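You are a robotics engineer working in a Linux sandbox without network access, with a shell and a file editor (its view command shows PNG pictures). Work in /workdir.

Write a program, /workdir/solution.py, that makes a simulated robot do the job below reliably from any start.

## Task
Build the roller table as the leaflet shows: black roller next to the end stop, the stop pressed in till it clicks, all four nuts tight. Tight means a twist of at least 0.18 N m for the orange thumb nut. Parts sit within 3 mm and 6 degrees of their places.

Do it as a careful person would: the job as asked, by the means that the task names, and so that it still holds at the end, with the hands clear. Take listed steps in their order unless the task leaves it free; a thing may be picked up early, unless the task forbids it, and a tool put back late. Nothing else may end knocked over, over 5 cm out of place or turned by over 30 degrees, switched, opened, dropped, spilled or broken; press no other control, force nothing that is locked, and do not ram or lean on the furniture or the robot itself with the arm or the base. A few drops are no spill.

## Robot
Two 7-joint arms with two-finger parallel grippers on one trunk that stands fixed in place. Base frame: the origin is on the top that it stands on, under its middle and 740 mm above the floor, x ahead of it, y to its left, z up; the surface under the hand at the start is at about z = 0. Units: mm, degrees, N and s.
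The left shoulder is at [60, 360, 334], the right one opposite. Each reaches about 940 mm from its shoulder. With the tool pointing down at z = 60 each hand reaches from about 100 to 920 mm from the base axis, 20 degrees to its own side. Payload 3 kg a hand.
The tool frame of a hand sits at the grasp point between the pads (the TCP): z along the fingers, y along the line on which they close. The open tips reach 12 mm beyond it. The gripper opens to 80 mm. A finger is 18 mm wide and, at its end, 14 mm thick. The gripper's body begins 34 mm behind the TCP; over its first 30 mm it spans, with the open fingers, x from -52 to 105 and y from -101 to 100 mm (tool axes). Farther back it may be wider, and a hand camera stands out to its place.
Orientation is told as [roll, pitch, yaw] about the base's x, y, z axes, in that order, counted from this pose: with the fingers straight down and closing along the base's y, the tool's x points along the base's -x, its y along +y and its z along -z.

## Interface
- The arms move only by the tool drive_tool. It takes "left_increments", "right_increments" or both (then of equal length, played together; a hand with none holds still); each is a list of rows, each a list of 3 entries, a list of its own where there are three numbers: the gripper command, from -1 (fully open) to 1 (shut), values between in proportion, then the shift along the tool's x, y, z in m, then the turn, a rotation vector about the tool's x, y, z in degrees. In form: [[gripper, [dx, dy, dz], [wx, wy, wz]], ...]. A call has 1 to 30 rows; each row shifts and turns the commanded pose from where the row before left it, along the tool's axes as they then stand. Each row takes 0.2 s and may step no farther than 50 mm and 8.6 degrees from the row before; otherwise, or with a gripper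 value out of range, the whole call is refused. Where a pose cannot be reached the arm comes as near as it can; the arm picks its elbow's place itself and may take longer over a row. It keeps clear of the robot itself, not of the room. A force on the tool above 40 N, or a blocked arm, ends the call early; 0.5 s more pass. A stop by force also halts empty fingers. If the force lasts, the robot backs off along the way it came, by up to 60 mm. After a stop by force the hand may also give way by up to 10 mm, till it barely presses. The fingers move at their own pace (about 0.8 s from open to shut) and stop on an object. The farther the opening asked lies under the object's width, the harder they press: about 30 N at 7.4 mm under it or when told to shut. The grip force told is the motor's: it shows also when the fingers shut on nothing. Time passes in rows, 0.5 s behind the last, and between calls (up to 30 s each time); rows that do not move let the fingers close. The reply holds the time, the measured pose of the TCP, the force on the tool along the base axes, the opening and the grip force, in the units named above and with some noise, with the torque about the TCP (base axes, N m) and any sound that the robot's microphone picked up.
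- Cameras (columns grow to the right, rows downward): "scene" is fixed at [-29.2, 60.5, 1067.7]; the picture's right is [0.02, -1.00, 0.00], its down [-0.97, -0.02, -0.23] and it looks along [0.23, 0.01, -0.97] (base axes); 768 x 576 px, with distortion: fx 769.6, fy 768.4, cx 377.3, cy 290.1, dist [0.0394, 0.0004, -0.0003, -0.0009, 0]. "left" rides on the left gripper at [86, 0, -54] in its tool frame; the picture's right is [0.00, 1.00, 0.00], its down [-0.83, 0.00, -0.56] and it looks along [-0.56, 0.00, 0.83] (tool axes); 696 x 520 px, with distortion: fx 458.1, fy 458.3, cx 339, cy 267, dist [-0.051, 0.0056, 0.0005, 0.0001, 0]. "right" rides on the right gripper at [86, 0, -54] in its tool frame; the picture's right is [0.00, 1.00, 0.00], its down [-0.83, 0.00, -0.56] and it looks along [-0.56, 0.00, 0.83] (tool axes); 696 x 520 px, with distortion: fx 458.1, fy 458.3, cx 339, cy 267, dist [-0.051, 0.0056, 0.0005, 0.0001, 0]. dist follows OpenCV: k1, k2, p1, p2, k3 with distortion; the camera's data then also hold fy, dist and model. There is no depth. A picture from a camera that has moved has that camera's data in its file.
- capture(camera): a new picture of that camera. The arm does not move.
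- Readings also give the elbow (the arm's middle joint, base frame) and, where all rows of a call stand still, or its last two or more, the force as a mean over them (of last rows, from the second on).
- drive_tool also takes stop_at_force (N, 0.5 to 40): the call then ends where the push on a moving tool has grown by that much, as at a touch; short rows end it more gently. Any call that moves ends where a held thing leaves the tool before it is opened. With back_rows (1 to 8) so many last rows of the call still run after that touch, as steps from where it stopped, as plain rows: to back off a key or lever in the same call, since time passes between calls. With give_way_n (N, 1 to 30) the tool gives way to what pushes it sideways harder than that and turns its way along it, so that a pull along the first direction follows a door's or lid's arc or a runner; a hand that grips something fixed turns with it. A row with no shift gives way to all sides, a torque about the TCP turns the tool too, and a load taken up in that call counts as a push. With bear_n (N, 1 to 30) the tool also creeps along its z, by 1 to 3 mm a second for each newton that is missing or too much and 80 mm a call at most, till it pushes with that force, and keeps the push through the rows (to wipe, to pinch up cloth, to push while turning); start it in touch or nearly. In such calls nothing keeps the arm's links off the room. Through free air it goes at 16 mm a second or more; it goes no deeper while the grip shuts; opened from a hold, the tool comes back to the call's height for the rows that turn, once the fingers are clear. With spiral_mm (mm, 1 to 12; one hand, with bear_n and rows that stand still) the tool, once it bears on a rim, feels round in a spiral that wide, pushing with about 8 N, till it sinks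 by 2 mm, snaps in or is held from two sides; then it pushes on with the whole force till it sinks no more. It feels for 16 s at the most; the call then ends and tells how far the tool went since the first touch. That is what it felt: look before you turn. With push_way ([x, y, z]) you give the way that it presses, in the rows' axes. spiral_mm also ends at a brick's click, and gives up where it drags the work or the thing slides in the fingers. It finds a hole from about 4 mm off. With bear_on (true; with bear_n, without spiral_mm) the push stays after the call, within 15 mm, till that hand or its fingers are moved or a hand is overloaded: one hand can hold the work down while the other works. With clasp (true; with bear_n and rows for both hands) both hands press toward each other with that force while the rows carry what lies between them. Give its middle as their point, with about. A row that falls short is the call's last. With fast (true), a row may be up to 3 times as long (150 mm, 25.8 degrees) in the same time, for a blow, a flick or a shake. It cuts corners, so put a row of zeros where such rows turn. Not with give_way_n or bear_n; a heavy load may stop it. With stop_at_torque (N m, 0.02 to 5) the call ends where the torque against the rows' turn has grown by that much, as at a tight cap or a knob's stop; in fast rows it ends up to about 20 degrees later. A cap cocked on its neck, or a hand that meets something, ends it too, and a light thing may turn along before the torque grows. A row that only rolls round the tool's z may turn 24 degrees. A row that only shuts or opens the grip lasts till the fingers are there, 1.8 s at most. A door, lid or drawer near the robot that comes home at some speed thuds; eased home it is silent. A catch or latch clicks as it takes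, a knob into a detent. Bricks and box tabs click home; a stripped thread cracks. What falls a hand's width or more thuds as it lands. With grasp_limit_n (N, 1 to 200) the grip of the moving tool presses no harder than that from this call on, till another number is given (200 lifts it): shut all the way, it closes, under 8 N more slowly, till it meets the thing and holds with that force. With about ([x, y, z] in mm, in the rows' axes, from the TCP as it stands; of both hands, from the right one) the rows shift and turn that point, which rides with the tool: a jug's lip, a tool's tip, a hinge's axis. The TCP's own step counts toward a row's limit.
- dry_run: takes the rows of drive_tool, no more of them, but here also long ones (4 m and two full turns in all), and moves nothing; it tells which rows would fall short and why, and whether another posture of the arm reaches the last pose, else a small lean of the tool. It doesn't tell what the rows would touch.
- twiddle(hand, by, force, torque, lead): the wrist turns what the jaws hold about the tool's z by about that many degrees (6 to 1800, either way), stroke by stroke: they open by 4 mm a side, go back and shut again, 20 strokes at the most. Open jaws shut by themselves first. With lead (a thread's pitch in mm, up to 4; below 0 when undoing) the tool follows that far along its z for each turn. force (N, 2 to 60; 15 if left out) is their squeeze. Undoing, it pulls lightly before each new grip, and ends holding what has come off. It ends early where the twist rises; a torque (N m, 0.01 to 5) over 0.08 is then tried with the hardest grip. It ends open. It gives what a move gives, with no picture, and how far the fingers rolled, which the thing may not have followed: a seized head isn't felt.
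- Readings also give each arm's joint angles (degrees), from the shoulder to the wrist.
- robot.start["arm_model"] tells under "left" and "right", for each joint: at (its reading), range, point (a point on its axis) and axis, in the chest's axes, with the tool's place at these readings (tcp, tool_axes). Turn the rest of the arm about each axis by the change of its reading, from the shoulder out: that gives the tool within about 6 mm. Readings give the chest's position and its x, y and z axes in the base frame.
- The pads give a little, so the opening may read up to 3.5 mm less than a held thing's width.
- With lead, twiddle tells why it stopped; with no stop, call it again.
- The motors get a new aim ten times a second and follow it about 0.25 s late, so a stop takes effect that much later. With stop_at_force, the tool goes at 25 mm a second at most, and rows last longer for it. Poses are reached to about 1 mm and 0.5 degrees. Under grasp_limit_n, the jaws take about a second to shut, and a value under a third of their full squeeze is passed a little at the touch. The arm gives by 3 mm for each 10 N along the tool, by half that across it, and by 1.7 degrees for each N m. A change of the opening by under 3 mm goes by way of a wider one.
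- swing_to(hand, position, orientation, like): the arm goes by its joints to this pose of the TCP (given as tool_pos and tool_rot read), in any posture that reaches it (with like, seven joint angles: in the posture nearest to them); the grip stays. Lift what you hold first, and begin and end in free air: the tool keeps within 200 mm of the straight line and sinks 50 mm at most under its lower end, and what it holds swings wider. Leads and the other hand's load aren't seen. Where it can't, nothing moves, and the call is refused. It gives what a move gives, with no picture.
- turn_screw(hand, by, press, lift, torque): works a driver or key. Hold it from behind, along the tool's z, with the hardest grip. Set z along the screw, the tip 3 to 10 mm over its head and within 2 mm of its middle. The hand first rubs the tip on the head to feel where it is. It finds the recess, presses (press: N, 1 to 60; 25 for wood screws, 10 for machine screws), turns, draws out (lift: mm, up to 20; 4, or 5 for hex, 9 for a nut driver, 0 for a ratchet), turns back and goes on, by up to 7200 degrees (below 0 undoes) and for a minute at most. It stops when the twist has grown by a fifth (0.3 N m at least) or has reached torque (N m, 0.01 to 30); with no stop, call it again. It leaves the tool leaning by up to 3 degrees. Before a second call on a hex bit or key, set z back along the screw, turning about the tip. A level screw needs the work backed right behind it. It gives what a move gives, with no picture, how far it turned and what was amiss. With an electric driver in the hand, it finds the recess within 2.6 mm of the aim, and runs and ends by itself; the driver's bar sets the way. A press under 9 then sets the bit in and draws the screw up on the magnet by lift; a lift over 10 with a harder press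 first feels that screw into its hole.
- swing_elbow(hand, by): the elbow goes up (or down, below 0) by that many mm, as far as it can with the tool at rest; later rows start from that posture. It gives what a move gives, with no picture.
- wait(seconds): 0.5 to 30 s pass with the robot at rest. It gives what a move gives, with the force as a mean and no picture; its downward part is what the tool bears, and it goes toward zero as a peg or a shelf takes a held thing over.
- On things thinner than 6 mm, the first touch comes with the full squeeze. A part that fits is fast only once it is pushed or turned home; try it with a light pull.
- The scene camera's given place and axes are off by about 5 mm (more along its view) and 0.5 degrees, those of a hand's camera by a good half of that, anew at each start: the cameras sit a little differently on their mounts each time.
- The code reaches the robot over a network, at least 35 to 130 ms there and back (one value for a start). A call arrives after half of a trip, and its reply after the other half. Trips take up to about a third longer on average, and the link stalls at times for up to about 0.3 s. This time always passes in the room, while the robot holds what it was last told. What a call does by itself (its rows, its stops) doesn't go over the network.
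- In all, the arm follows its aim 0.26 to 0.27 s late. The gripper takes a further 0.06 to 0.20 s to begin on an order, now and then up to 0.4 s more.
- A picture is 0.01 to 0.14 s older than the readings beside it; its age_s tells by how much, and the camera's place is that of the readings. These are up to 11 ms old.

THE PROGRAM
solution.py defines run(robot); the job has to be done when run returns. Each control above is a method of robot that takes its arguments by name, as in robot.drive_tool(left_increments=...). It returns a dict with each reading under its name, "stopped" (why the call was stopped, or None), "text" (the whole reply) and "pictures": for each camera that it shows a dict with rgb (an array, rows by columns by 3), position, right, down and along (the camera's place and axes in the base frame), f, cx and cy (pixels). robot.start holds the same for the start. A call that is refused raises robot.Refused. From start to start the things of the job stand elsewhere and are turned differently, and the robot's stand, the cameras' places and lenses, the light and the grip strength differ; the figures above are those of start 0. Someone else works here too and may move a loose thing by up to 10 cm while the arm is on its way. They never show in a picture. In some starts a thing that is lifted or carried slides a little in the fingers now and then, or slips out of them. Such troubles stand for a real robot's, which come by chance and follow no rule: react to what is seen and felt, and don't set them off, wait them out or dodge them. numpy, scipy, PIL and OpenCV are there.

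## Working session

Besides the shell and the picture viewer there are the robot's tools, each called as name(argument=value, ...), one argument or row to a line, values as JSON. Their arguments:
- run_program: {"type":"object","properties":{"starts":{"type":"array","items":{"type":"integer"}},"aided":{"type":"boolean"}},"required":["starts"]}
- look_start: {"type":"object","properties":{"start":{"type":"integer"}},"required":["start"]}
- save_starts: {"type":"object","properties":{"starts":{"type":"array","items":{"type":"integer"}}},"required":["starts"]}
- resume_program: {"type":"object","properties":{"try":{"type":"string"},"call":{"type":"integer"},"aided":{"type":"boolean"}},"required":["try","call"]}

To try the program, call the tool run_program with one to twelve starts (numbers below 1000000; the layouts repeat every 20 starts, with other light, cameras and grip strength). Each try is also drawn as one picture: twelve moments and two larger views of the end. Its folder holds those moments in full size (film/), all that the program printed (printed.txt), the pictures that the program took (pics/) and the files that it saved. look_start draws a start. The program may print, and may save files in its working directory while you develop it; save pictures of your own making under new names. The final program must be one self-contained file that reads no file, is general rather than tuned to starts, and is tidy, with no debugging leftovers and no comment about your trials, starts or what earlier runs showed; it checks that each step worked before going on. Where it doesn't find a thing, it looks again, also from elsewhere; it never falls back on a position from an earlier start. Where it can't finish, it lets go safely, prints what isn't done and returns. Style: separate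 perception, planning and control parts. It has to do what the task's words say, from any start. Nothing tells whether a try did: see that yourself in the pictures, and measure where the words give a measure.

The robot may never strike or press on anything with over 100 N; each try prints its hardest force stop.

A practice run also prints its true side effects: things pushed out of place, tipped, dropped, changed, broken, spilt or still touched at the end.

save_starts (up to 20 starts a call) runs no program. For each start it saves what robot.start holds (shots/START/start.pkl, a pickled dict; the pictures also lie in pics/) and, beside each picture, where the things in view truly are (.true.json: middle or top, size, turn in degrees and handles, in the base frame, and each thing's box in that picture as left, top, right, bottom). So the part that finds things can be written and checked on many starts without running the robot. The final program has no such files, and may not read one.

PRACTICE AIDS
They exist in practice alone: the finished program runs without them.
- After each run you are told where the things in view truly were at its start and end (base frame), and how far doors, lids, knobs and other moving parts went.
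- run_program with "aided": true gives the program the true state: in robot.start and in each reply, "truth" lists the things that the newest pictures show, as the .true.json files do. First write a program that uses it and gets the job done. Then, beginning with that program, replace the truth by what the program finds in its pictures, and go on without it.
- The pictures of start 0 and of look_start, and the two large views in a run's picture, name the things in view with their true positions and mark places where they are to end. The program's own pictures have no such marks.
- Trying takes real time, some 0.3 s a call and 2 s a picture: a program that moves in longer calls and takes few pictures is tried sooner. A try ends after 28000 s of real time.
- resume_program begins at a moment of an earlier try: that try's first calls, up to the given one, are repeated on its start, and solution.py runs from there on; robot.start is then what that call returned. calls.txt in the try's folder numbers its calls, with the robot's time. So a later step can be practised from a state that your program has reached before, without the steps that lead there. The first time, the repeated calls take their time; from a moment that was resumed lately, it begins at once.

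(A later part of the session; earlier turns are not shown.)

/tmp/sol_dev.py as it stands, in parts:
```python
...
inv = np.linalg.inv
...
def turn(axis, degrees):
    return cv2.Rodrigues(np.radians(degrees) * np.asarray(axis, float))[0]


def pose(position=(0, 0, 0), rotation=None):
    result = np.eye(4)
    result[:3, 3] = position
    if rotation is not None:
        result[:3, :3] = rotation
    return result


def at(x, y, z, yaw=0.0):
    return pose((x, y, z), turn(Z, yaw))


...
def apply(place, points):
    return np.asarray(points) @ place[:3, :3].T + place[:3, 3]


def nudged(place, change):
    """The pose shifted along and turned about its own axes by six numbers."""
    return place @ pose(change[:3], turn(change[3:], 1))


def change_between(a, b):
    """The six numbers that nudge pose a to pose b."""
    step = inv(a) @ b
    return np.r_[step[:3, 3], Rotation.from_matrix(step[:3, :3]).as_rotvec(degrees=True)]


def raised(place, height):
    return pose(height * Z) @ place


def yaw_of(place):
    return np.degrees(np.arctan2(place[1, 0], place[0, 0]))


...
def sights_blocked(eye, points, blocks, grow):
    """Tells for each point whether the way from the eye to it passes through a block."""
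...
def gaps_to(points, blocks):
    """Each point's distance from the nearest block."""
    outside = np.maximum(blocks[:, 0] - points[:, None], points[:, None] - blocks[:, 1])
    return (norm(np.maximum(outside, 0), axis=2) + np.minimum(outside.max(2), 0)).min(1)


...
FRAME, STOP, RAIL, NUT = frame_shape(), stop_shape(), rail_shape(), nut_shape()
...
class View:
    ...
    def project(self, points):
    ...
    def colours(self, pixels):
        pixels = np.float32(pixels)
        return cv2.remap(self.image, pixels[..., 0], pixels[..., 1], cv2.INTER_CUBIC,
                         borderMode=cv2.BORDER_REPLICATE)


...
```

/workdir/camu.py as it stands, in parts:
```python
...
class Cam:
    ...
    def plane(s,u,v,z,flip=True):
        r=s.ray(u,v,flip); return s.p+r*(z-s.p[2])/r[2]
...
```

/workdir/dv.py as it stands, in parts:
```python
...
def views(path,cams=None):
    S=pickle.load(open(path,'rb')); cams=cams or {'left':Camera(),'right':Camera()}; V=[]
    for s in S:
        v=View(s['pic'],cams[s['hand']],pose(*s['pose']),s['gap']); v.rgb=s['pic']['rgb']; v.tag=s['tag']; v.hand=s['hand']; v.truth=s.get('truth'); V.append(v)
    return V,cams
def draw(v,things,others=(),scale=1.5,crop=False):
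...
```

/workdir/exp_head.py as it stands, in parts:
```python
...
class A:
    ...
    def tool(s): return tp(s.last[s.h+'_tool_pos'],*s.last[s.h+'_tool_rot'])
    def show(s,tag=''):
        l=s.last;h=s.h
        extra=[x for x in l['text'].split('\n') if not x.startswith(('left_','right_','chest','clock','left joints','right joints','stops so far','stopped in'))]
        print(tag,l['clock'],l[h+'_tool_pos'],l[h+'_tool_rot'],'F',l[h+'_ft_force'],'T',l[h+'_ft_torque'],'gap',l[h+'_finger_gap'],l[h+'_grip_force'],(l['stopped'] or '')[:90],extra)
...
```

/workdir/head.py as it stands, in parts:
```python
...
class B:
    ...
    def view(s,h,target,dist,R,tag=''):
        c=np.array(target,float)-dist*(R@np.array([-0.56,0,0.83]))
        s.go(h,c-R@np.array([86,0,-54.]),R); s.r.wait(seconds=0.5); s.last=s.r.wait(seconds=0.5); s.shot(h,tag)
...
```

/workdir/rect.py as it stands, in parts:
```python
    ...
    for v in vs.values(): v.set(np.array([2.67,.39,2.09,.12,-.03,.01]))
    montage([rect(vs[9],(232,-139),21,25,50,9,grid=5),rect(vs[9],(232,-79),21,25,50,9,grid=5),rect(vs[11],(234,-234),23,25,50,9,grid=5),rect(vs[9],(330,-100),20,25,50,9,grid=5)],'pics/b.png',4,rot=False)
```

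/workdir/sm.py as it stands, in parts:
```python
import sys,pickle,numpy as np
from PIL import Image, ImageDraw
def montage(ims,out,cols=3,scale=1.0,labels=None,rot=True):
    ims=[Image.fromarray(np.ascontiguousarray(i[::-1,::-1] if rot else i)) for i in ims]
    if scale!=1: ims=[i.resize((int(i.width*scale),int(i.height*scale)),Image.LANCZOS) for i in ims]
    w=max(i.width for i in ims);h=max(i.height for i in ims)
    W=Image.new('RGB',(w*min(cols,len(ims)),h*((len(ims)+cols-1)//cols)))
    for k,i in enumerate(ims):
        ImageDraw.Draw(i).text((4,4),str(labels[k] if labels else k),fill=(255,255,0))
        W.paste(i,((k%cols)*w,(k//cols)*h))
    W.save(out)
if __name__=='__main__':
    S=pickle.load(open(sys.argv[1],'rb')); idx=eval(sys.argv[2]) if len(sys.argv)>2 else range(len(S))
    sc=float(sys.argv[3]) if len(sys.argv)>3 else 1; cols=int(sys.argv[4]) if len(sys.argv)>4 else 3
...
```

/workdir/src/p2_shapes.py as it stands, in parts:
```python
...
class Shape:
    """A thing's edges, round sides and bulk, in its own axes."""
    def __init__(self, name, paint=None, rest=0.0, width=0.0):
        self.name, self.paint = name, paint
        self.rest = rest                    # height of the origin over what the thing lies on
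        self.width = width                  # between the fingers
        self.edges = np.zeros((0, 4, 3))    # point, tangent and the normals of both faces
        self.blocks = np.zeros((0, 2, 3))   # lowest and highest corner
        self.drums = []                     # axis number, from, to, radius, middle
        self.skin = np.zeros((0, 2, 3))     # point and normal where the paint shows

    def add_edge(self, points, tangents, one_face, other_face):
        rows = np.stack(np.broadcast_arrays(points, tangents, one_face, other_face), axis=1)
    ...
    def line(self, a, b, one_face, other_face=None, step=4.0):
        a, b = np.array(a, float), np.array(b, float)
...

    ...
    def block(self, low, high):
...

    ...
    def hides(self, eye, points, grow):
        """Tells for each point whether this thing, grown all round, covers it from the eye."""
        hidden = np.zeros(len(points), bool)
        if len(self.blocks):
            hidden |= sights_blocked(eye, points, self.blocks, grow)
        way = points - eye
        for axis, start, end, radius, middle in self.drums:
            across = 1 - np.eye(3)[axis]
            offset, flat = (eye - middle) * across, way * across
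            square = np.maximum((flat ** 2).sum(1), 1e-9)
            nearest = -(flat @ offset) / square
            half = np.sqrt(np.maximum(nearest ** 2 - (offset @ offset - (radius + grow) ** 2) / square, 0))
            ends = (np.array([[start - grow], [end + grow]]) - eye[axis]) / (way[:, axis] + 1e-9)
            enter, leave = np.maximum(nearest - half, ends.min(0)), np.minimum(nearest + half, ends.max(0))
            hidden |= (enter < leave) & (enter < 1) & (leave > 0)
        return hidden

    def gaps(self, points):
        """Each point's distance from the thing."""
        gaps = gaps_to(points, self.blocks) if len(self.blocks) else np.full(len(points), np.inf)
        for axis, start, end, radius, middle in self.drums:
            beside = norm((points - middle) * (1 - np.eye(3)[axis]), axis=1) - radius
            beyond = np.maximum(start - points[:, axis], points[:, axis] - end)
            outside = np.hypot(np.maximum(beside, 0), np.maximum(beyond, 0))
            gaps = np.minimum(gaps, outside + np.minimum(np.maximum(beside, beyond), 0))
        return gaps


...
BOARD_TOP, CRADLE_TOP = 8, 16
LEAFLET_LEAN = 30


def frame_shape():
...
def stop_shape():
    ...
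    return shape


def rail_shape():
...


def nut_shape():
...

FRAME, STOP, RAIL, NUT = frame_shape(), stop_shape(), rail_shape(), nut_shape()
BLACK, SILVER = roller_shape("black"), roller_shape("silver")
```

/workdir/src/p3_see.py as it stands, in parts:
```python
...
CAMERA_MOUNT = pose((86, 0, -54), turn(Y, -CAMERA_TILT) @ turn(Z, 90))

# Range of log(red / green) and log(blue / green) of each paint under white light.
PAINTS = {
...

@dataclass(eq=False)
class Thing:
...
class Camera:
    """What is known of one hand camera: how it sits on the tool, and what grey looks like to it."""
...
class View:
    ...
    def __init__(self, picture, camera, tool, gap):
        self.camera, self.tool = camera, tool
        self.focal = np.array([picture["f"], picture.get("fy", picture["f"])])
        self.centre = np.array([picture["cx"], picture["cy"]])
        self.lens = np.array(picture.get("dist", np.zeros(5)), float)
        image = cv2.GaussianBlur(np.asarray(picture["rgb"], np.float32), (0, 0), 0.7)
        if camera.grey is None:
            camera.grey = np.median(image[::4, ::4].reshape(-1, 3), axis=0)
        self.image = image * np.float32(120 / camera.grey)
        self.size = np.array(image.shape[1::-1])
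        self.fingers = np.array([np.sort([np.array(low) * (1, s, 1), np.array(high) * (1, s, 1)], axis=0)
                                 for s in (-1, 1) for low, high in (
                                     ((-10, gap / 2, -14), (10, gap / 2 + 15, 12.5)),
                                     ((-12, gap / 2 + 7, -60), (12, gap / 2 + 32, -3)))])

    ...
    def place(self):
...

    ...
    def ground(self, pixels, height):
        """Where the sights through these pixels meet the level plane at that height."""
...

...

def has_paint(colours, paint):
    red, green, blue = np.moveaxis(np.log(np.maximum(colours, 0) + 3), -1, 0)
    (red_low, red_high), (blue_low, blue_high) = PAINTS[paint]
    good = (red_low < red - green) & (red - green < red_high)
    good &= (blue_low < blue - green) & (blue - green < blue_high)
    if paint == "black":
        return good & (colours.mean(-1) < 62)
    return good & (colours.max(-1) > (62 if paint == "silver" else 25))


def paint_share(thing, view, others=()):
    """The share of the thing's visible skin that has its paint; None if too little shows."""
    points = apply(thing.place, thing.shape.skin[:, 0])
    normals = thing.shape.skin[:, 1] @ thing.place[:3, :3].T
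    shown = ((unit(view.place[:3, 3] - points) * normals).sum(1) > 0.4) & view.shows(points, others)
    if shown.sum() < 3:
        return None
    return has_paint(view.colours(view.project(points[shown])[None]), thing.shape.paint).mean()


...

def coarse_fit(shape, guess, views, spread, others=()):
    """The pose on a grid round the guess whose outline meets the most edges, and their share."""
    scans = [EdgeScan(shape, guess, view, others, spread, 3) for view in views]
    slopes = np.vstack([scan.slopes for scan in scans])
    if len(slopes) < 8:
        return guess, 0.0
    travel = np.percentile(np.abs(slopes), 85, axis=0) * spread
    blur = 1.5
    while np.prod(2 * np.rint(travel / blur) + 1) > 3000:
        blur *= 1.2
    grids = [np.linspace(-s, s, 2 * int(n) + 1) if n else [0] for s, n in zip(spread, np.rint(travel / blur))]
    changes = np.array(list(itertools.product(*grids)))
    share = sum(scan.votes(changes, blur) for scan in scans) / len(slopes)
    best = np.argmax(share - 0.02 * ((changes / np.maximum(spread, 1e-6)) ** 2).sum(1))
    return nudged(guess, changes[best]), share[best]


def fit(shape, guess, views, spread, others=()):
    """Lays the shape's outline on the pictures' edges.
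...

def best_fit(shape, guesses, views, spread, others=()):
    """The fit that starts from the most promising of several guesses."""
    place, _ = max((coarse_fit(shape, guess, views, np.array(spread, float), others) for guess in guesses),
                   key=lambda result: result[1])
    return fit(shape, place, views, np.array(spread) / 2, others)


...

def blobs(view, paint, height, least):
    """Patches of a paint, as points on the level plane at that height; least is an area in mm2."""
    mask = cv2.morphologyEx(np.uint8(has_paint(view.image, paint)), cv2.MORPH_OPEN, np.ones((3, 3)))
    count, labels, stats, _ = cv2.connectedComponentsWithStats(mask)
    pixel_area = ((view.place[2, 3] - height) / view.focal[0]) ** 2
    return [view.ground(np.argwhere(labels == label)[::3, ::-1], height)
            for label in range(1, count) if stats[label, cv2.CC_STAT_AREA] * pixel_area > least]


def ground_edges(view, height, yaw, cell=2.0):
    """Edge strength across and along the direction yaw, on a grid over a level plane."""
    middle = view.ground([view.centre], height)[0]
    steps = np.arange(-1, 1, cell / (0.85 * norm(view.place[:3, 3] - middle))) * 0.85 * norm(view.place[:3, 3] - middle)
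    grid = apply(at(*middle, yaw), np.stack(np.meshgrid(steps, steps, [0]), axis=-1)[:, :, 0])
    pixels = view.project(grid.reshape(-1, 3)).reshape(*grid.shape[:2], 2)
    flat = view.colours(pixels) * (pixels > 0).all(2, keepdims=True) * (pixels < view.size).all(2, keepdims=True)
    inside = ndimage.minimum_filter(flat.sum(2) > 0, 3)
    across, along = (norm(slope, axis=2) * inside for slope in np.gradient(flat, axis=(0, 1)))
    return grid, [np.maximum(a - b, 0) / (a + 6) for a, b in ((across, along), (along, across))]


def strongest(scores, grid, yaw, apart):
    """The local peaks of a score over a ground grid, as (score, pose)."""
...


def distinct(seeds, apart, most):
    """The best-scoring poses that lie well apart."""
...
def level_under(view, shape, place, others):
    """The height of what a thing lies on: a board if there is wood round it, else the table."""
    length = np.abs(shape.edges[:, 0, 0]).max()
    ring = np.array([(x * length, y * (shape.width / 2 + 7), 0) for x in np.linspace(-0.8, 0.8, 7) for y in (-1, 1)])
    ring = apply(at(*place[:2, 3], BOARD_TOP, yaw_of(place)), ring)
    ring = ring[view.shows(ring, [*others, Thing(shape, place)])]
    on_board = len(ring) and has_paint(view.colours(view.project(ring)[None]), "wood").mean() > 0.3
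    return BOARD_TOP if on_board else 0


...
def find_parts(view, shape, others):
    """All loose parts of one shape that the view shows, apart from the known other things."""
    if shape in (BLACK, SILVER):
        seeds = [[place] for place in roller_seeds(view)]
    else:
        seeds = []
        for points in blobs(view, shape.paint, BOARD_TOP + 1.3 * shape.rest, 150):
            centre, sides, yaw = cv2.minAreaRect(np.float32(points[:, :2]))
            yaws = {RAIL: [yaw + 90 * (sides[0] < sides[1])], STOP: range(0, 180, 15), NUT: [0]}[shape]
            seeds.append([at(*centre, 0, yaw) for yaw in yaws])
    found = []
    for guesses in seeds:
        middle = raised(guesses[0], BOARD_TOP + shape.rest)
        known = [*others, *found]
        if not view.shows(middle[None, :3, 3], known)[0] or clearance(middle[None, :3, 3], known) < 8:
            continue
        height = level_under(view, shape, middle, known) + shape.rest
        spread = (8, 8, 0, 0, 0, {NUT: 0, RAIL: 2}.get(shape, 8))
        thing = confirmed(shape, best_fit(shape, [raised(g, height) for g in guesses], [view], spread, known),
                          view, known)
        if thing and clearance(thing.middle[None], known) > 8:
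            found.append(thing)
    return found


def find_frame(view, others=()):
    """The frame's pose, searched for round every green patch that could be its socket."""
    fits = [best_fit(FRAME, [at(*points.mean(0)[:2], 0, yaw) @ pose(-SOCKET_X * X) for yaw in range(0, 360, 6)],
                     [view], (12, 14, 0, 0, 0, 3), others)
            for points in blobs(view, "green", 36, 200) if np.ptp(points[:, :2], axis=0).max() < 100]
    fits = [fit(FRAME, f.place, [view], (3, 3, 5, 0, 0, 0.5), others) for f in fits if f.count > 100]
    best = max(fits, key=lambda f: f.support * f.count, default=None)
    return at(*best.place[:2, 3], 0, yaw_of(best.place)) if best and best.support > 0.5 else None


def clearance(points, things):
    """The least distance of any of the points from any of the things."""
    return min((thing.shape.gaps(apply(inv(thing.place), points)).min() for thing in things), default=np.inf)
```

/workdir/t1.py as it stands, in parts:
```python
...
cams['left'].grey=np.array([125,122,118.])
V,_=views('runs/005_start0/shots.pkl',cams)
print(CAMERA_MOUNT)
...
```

```bash
cd /workdir; cat > t2.py <<'E'
from dv import *
cal=pickle.load(open('cal.pkl','rb')); ims=[]
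for s,i in ((4,13),(9,8),(9,13),(6,13),(2,8),(9,16)):
    V,c=views(f'runs/007_start{s}/shots.pkl'); c['left'].mount,c['right'].mount,G=cal[s]; v=V[i]; ims.append(v.rgb)
    print(s,i,c['right'].grey)
    for t in v.truth:
        if 'nut' in t['name'] or ('rail' in t['name'] and t['centre'][1]<0):
            P=np.array(t['centre'])+np.array([[8,0,7.],[-8,0,7],[0,8,7]]) if 'nut' in t['name'] else np.array(t['centre'])+np.array([[-18,k,-6.] for k in (-80,0,80)])
            col=v.colours(v.project(P)[None])[0]; L=np.log(col+3); print('  ',t['name'][:6],col.round().tolist(),(L[:,0]-L[:,1]),(L[:,2]-L[:,1]))
montage(ims,'pics/a.png',3,.7)
E
python3 t2.py | cut -c1-170
```

```text
4 13 [147.87 136.21 124.65]
   purple [[91.0, 73.0, 53.0], [112.0, 92.0, 68.0], [132.0, 112.0, 85.0]] [0.21 0.19 0.16] [-0.31 -0.3  -0.27]
   orange [[185.0, 101.0, 39.0], [188.0, 103.0, 43.0], [184.0, 100.0, 39.0]] [0.59 0.58 0.6 ] [-0.9  -0.83 -0.9 ]
   orange [[207.0, 148.0, 78.0], [207.0, 145.0, 75.0], [207.0, 140.0, 70.0]] [0.33 0.35 0.39] [-0.62 -0.64 -0.67]
   orange [[207.0, 124.0, 46.0], [200.0, 109.0, 33.0], [192.0, 103.0, 34.0]] [0.5  0.6  0.61] [-0.96 -1.13 -1.06]
   orange [[206.0, 131.0, 54.0], [207.0, 138.0, 63.0], [207.0, 135.0, 58.0]] [0.45 0.39 0.42] [-0.86 -0.75 -0.81]
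9 8 [181.45 181.16 182.93]
   purple [[96.0, 79.0, 61.0], [100.0, 85.0, 65.0], [108.0, 94.0, 72.0]] [0.19 0.16 0.14] [-0.25 -0.25 -0.25]
   orange [[169.0, 108.0, 48.0], [168.0, 107.0, 47.0], [169.0, 105.0, 45.0]] [0.44 0.44 0.47] [-0.78 -0.79 -0.81]
   orange [[168.0, 108.0, 45.0], [169.0, 111.0, 50.0], [169.0, 110.0, 48.0]] [0.43 0.41 0.42] [-0.84 -0.76 -0.79]
   orange [[168.0, 102.0, 39.0], [169.0, 102.0, 40.0], [169.0, 99.0, 37.0]] [0.49 0.49 0.52] [-0.92 -0.88 -0.95]
   orange [[168.0, 107.0, 43.0], [169.0, 107.0, 43.0], [169.0, 107.0, 43.0]] [0.44 0.44 0.45] [-0.87 -0.88 -0.88]
9 13 [181.45 181.16 182.93]
   purple [[82.0, 68.0, 51.0], [85.0, 72.0, 54.0], [93.0, 81.0, 62.0]] [0.18 0.16 0.14] [-0.28 -0.27 -0.26]
   orange [[147.0, 89.0, 40.0], [148.0, 90.0, 43.0], [145.0, 88.0, 39.0]] [0.49 0.48 0.49] [-0.77 -0.71 -0.77]
   orange [[148.0, 92.0, 42.0], [148.0, 91.0, 40.0], [149.0, 92.0, 41.0]] [0.46 0.47 0.47] [-0.76 -0.77 -0.77]
   orange [[146.0, 86.0, 35.0], [145.0, 86.0, 34.0], [144.0, 83.0, 31.0]] [0.51 0.51 0.54] [-0.86 -0.87 -0.93]
   orange [[149.0, 93.0, 40.0], [148.0, 91.0, 38.0], [148.0, 91.0, 37.0]] [0.45 0.48 0.47] [-0.81 -0.84 -0.85]
6 13 [153.46 145.47 138.87]
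   purple [[119.0, 103.0, 77.0], [110.0, 95.0, 73.0], [114.0, 101.0, 78.0]] [0.15 0.14 0.11] [-0.27 -0.25 -0.25]
   orange [[175.0, 97.0, 36.0], [174.0, 97.0, 40.0], [170.0, 93.0, 36.0]] [0.58 0.57 0.59] [-0.94 -0.85 -0.89]
   orange [[179.0, 101.0, 38.0], [177.0, 100.0, 38.0], [176.0, 100.0, 38.0]] [0.55 0.55 0.56] [-0.94 -0.93 -0.92]
   orange [[172.0, 95.0, 37.0], [167.0, 92.0, 37.0], [162.0, 89.0, 37.0]] [0.58 0.58 0.58] [-0.9  -0.85 -0.83]
   orange [[182.0, 104.0, 39.0], [181.0, 104.0, 37.0], [176.0, 99.0, 36.0]] [0.55 0.55 0.56] [-0.93 -0.97 -0.96]
2 8 [141.56 133.46 122.81]
   purple [[98.0, 82.0, 64.0], [83.0, 71.0, 56.0], [94.0, 80.0, 62.0]] [0.17 0.16 0.16] [-0.25 -0.22 -0.23]
   orange [[192.0, 109.0, 45.0], [197.0, 112.0, 47.0], [194.0, 110.0, 46.0]] [0.56 0.55 0.56] [-0.85 -0.84 -0.84]
   orange [[196.0, 114.0, 47.0], [199.0, 116.0, 48.0], [199.0, 115.0, 45.0]] [0.53 0.53 0.54] [-0.84 -0.84 -0.9 ]
   orange [[185.0, 103.0, 40.0], [190.0, 109.0, 48.0], [186.0, 103.0, 41.0]] [0.58 0.55 0.58] [-0.9  -0.78 -0.88]
   orange [[192.0, 110.0, 45.0], [194.0, 112.0, 46.0], [193.0, 111.0, 43.0]] [0.54 0.54 0.55] [-0.86 -0.86 -0.9 ]
9 16 [181.45 181.16 182.93]
   purple [[111.0, 98.0, 85.0], [150.0, 132.0, 105.0], [39.0, 39.0, 42.0]] [ 0.12  0.13 -0.01] [-0.14 -0.22  0.06]
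   orange [[163.0, 94.0, 33.0], [162.0, 94.0, 39.0], [161.0, 92.0, 34.0]] [0.54 0.53 0.55] [-0.99 -0.84 -0.94]
   orange [[168.0, 106.0, 44.0], [168.0, 108.0, 47.0], [168.0, 105.0, 44.0]] [0.46 0.44 0.47] [-0.84 -0.8  -0.83]
   orange [[169.0, 104.0, 40.0], [168.0, 102.0, 41.0], [168.0, 99.0, 36.0]] [0.48 0.49 0.52] [-0.9  -0.88 -0.97]
   orange [[42.0, 36.0, 36.0], [168.0, 108.0, 43.0], [168.0, 107.0, 43.0]] [0.13 0.44 0.44] [-0.02 -0.87 -0.88]
```

View /workdir/pics/a.png

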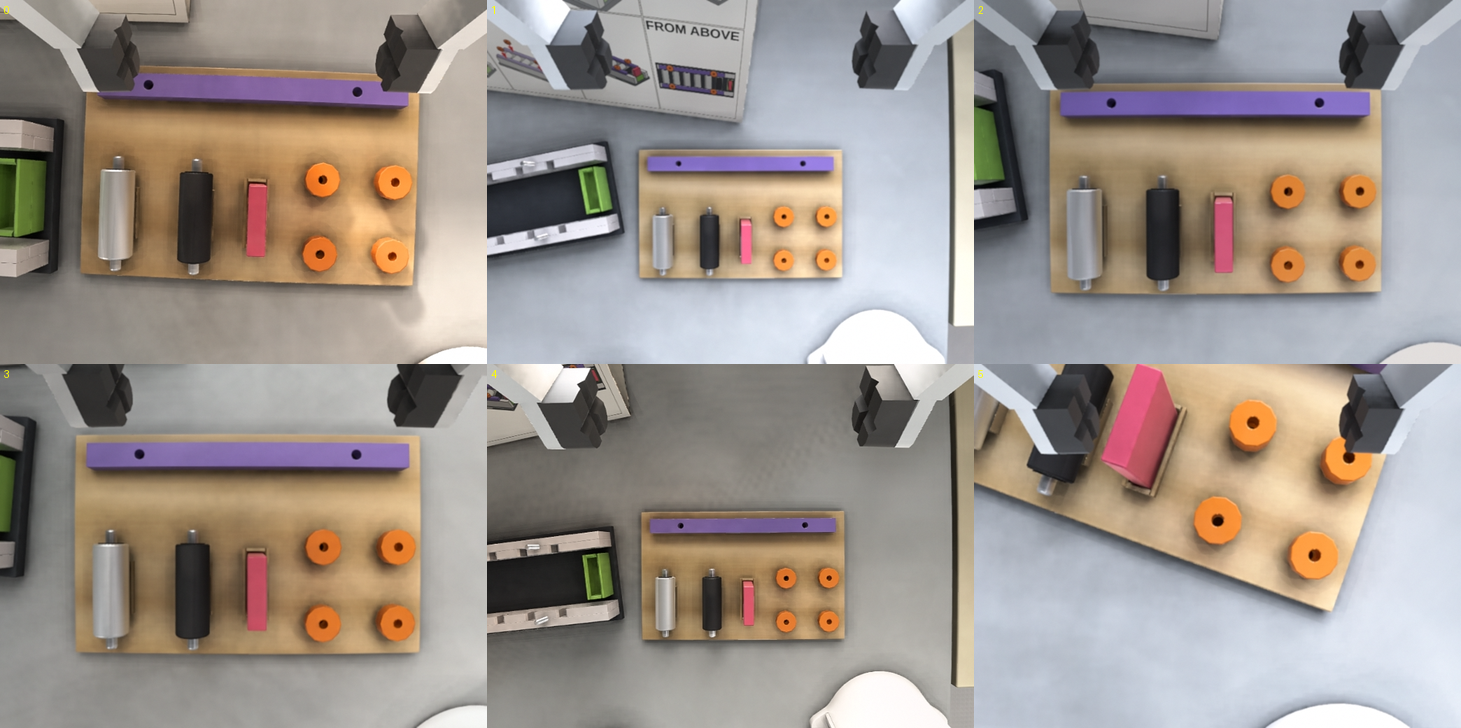

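```bash
cd /workdir; python3 - <<'E'
s=open('src/p3_see.py').read()
a=s.index("# Range of log(red"); b=s.index("@dataclass(eq=False)")
s=s[:a]+'''# Each paint under white light: hue, leeway of the hue, least and greatest saturation.  Hue and
# saturation are the angle and length of (log red/green, log blue/green).
PAINTS = {
    "green": (-108, 24, 0.35, 9),
    "pink": (14, 25, 0.45, 9),
    "purple": (65, 25, 0.27, 9),
    "orange": (-56, 22, 0.58, 9),
    "wood": (-58, 28, 0.17, 0.8),
    "silver": (0, 180, 0, 0.24),
    "black": (0, 180, 0, 0.5),
}
BRIGHT, DARK = 130, 58      # every picture is scaled to the first; black paint stays under the second


'''+s[b:]
a=s.index("def has_paint"); b=s.index("def paint_share")
s=s[:a]+'''def has_paint(colours, paint, vivid=1.0):
    red, green, blue = np.moveaxis(np.log(np.maximum(colours, 0) + 3), -1, 0)
    hue, leeway, least, most = PAINTS[paint]
    chroma = (red - green + 1j * (blue - green)) * np.exp(-1j * np.radians(hue))
    good = (np.abs(np.angle(chroma, deg=True)) <= leeway) & (least * vivid <= abs(chroma)) & (abs(chroma) < most)
    if paint == "black":
        return good & (colours.mean(-1) < DARK)
    return good & (colours.max(-1) > (DARK if paint == "silver" else 20))


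'''+s[b:]
s=s.replace("""        self.image = image * np.float32(120 / camera.grey)
""","""        image /= np.float32(camera.grey)
        self.image = image * np.float32(BRIGHT / np.percentile(image[::4, ::4].mean(2), 70))
""")
a=s.index("def blobs("); b=s.index("def ground_edges")
s=s[:a]+'''def blobs(view, paint, height, least, most):
    """Patches of a paint with an area between least and most, as points on a level plane."""
    pixel_area = ((view.place[2, 3] - height) / view.focal[0]) ** 2
    patches = []
    for vivid in (1.0, 1.5):
        mask = cv2.morphologyEx(np.uint8(has_paint(view.image, paint, vivid)), cv2.MORPH_OPEN, np.ones((3, 3)))
        count, labels, stats, _ = cv2.connectedComponentsWithStats(mask)
        patches += [view.ground(np.argwhere(labels == label)[::3, ::-1], height) for label in range(1, count)
                    if least < stats[label, cv2.CC_STAT_AREA] * pixel_area < most]
    return patches


'''+s[b:]
s=s.replace("BOARD_TOP + 1.3 * shape.rest, 150):","BOARD_TOP + 1.3 * shape.rest, 150, 2500 if shape is NUT else 12000):")
s=s.replace('''            for points in blobs(view, "green", 36, 200) if np.ptp(points[:, :2], axis=0).max() < 100]''','''            for points in blobs(view, "green", 36, 300, 6000)]''')
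s=s.replace("has_paint(view.colours(view.project(ring)[None]), \"wood\").mean() > 0.3","has_paint(view.colours(view.project(ring)[None]), \"wood\").mean() > 0.3")
open('src/p3_see.py','w').write(s)
E
cat > t2.py <<'E'
from dv import *
cal=pickle.load(open('cal.pkl','rb'))
ims=[]
for s,i in ((12,1),(12,0),(12,9),(2,1),(9,8),(9,9)):
    V,c=views(f'runs/007_start{s}/shots.pkl'); v=V[i]; c['left'].mount,c['right'].mount,G=cal[s]
    t=[t for t in v.truth if t['name']=='leaflet'][0]
    P=at(*t['centre'][:2],0,t['yaw'])@pose((0,-96.5,4),turn(X,60))
    uu,vv=np.meshgrid(np.arange(-230,230,.5),np.arange(160,-30,-.5))
    px=v.project(apply(P,np.c_[uu.ravel(),vv.ravel(),0*uu.ravel()])).reshape(*uu.shape,2)
    im=np.clip(v.colours(px)*1.3,0,255).astype(np.uint8)
    for u in range(-200,221,100): im[::6,(u+230)*2]=(255,0,0); cv2.putText(im,str(u),((u+230)*2,375),0,.35,(255,255,0))
    for u in (-210,210): im[::6,(u+230)*2]=(0,0,255)
    for w in range(-20,160,20): im[(160-w)*2,::6]=(255,0,0); cv2.putText(im,str(w),(0,(160-w)*2),0,.35,(255,255,0))
    ims.append(im)
montage(ims,'pics/b.png',2,rot=False)
E
python3 t2.py
```

```text
(no output)
```

View /workdir/pics/b.png

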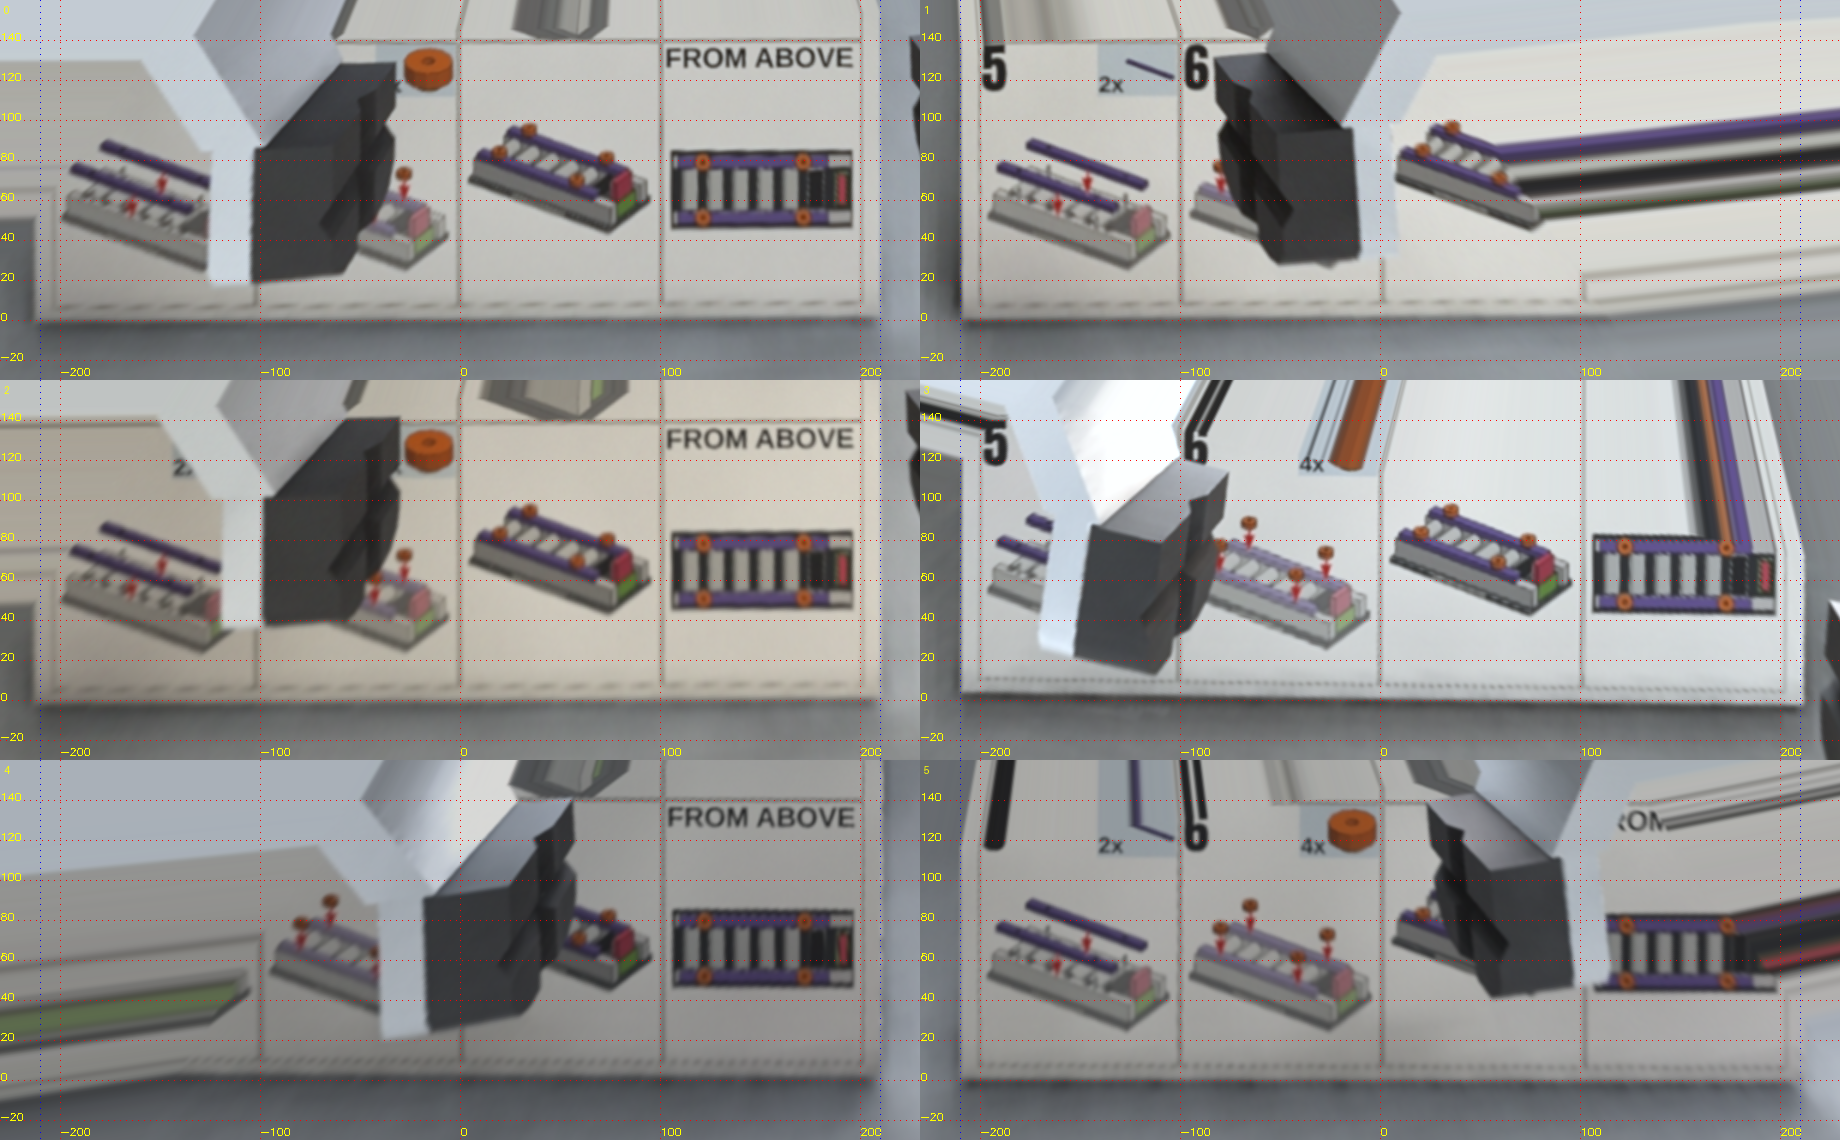

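```bash
cd /workdir; python3 - <<'E'
s=open('src/p2_shapes.py').read()
s=s.replace("""        self.skin = np.zeros((0, 2, 3))     # point and normal where the paint shows
""","""        self.skin = np.zeros((0, 2, 3))     # point and normal where the paint shows
        self.lean = np.eye(4)               # takes points into the axes of the blocks
""")
s=s.replace("hidden |= sights_blocked(eye, points, self.blocks, grow)","hidden |= sights_blocked(apply(self.lean, eye), apply(self.lean, points), self.blocks, grow)")
s=s.replace("gaps = gaps_to(points, self.blocks) if len(self.blocks) else np.full(len(points), np.inf)","gaps = gaps_to(apply(self.lean, points), self.blocks) if len(self.blocks) else np.full(len(points), np.inf)")
s=s.replace("LEAFLET_LEAN = 30\n","")
s=s.replace('''FRAME, STOP, RAIL, NUT = frame_shape(), stop_shape(), rail_shape(), nut_shape()
''','''def leaflet_shape():
    """An A3 sheet that leans back on its stand; the origin is under the middle of its foot."""
    shape = Shape("leaflet")
    sheet = pose(4 * Z, turn(X, 60))
    shape.lean = inv(sheet)
    shape.block((-210, 0, -160), (210, 297, 0))
    for x, low, high in ((-210, 0, 297), (210, 0, 297), (106, 47, 85), (196, 47, 85),
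                         *((100.7 * column, 8, 270) for column in range(-2, 3))):
        shape.line(*apply(sheet, [(x, low, 0), (x, high, 0)]), sheet[:3, 2], step=6)
    for y, left, right in ((0, -210, 210), (139, -201, 201), (47, 106, 196), (85, 106, 196)):
        shape.line(*apply(sheet, [(left, y, 0), (right, y, 0)]), sheet[:3, 2], step=6)
    return shape


FRAME, STOP, RAIL, NUT, LEAFLET = frame_shape(), stop_shape(), rail_shape(), nut_shape(), leaflet_shape()
''')
open('src/p2_shapes.py','w').write(s)
s=open('src/p3_see.py').read()
s=s.replace('''def clearance(points''','''def find_leaflet(views, others):
    """The leaflet, searched for along the longest straight edges on the table."""
    seeds = []
    for view, yaw in itertools.product(views, range(-135, -44, 3)):
        grid, (across, _) = ground_edges(view, 4, yaw, 3.0)
        seeds += strongest(ndimage.uniform_filter1d(ndimage.maximum_filter1d(across, 2, axis=0), 70, axis=1),
                           grid, yaw, (7, 70))
    seeds = [seed for seed in seeds if clearance(raised(seed[1], 10)[None, :3, 3], others) > 30]
    guesses = [place @ pose(slide * X) for place in distinct(seeds, 50, 14) for slide in range(-180, 181, 60)]
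    result = best_fit(LEAFLET, guesses, views, (32, 8, 0, 0, 0, 3), others, least=90) if guesses else None
    return Thing(LEAFLET, result.place) if result and result.count > 90 and result.support > 0.5 else None


def clearance(points''')
s=s.replace('''def coarse_fit(shape, guess, views, spread, others=()):''','''def coarse_fit(shape, guess, views, spread, others=(), least=8):''')
s=s.replace("if len(slopes) < 8:","if len(slopes) < least:")
s=s.replace('''def best_fit(shape, guesses, views, spread, others=()):
    """The fit that starts from the most promising of several guesses."""
    place, _ = max((coarse_fit(shape, guess, views, np.array(spread, float), others) for guess in guesses),
                   key=lambda result: result[1])
    return fit(shape, place, views, np.array(spread) / 2, others)''','''def best_fit(shape, guesses, views, spread, others=(), least=20):
    """The best fit from several guesses, of which at least so many edge points must show."""
    spread = np.array(spread, float)
    rough = sorted((coarse_fit(shape, guess, views, spread, others, least) for guess in guesses),
                   key=lambda result: -result[1])
    return max((fit(shape, place, views, spread / 2, others) for place, _ in rough[:3]),
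               key=lambda result: result.support * (result.count >= least))''')
s=s.replace("""[view], (12, 14, 0, 0, 0, 3), others)""","""[view], (12, 14, 0, 0, 0, 3), others, least=150)""")
open('src/p3_see.py','w').write(s)
E
cat > t5.py <<'E'
from dv import *
import time
cal=pickle.load(open('cal.pkl','rb'))
for s in (2,4,6,8,9,10,12):
    V,c=views(f'runs/007_start{s}/shots.pkl'); t=[t for t in V[1].truth if t['name']=='leaflet'][0]
    c['left'].mount,c['right'].mount,G=cal[s]
    for idx in ((1,),(0,1),(8,9)):
        t0=time.time(); L=find_leaflet([V[i] for i in idx],[Thing(FRAME,G)])
        if L is None: print(s,idx,None); continue
        f=fit(LEAFLET,L.place,[V[i] for i in idx],(1,1,0,0,0,.2))
        print(s,idx,apply(L.place,(0,96.5,0))[:2]-t['centre'][:2],round(yaw_of(L.place)-t['yaw'],1),round(f.support,2),f.count,round(time.time()-t0,1))
E
python3 t5.py
cat > t2.py <<'E'
from dv import *
cams={'left':Camera(),'right':Camera()}
cams['left'].mount=nudged(CAMERA_MOUNT,np.array([2.67,.39,2.09,.12,-.03,.01])); cams['left'].grey=np.array([125,122,118.])
V,_=views('runs/005_start0/shots.pkl',cams); ims=[]
for i,sh,tilt,dz in ((6,SILVER,0,-8.3),(2,BLACK,0,-8.3),(10,SILVER,30,-11),(9,SILVER,30,-11)):
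    v=V[i]; g=v.tool@pose((0,0,0),turn(X,180)@turn(Y,tilt))@pose((0,0,dz))
    h=fit(sh,g,[v],(3,.3,1,0,0,0)); print(change_between(g,h.place),h.support)
    im=draw(v,[Thing(sh,h.place)],scale=4); c=v.project(apply(h.place,[(34,0,0)]))[0]*4; x,y=c.astype(int); ims.append(im[y-300:y+300,x-350:x+350])
montage(ims,'pics/b.png',2)
E
python3 t2.py
```

```text
2 (1,) [-1.45 -1.57] -0.1 0.81 161 1.6
2 (0, 1) [ 0.6  -0.59] -0.6 0.86 245 3.4
2 (8, 9) [0.16 2.03] -0.3 0.96 199 2.7
4 (1,) [ 0.43 -0.6 ] -0.3 0.95 174 1.6
4 (0, 1) [ 0.51 -0.56] -0.3 0.95 213 3.0
4 (8, 9) [ 0.3  -0.44] -0.4 0.86 323 3.2
6 (1,) [ 1.03 -1.7 ] 0.2 0.95 177 1.8
6 (0, 1) [ 1.04 -1.57] 0.1 0.96 229 2.9
6 (8, 9) [0.69 1.26] 0.1 0.8 325 2.7
8 (1,) [0.09 1.21] 0.3 0.85 194 1.5
8 (0, 1) [-2.41  2.12] 0.0 0.81 284 2.8
8 (8, 9) [ 1.16 -2.12] -0.5 0.8 220 2.8
9 (1,) [0.99 1.5 ] 0.2 0.93 172 1.7
9 (0, 1) [1.09 1.49] 0.2 0.86 186 3.3
9 (8, 9) [0.33 0.41] -0.1 0.76 378 3.4
10 (1,) [  7.73 -99.37] 0.5 0.9 124 2.0
10 (0, 1) [-0.2   1.38] 0.5 0.82 317 3.1
10 (8, 9) [-0.71  0.93] -0.1 0.85 234 3.1
12 (1,) [ 0.68 -0.12] 0.3 0.83 243 1.6
12 (0, 1) [ 1.14 -0.13] 0.2 0.91 364 3.1
12 (8, 9) [-0.63 -0.33] 0.1 0.83 313 3.1
[-0.25 -0.14  1.13 -0.   -0.    0.  ] 0.7435897435897436
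[ 0.43 -0.21  0.56  0.   -0.    0.  ] 0.7692307692307693
[ 0.24 -0.16  0.25 -0.   -0.   -0.  ] 0.78125
[ 0.15 -0.14 -0.45 -0.    0.    0.  ] 0.78125
```

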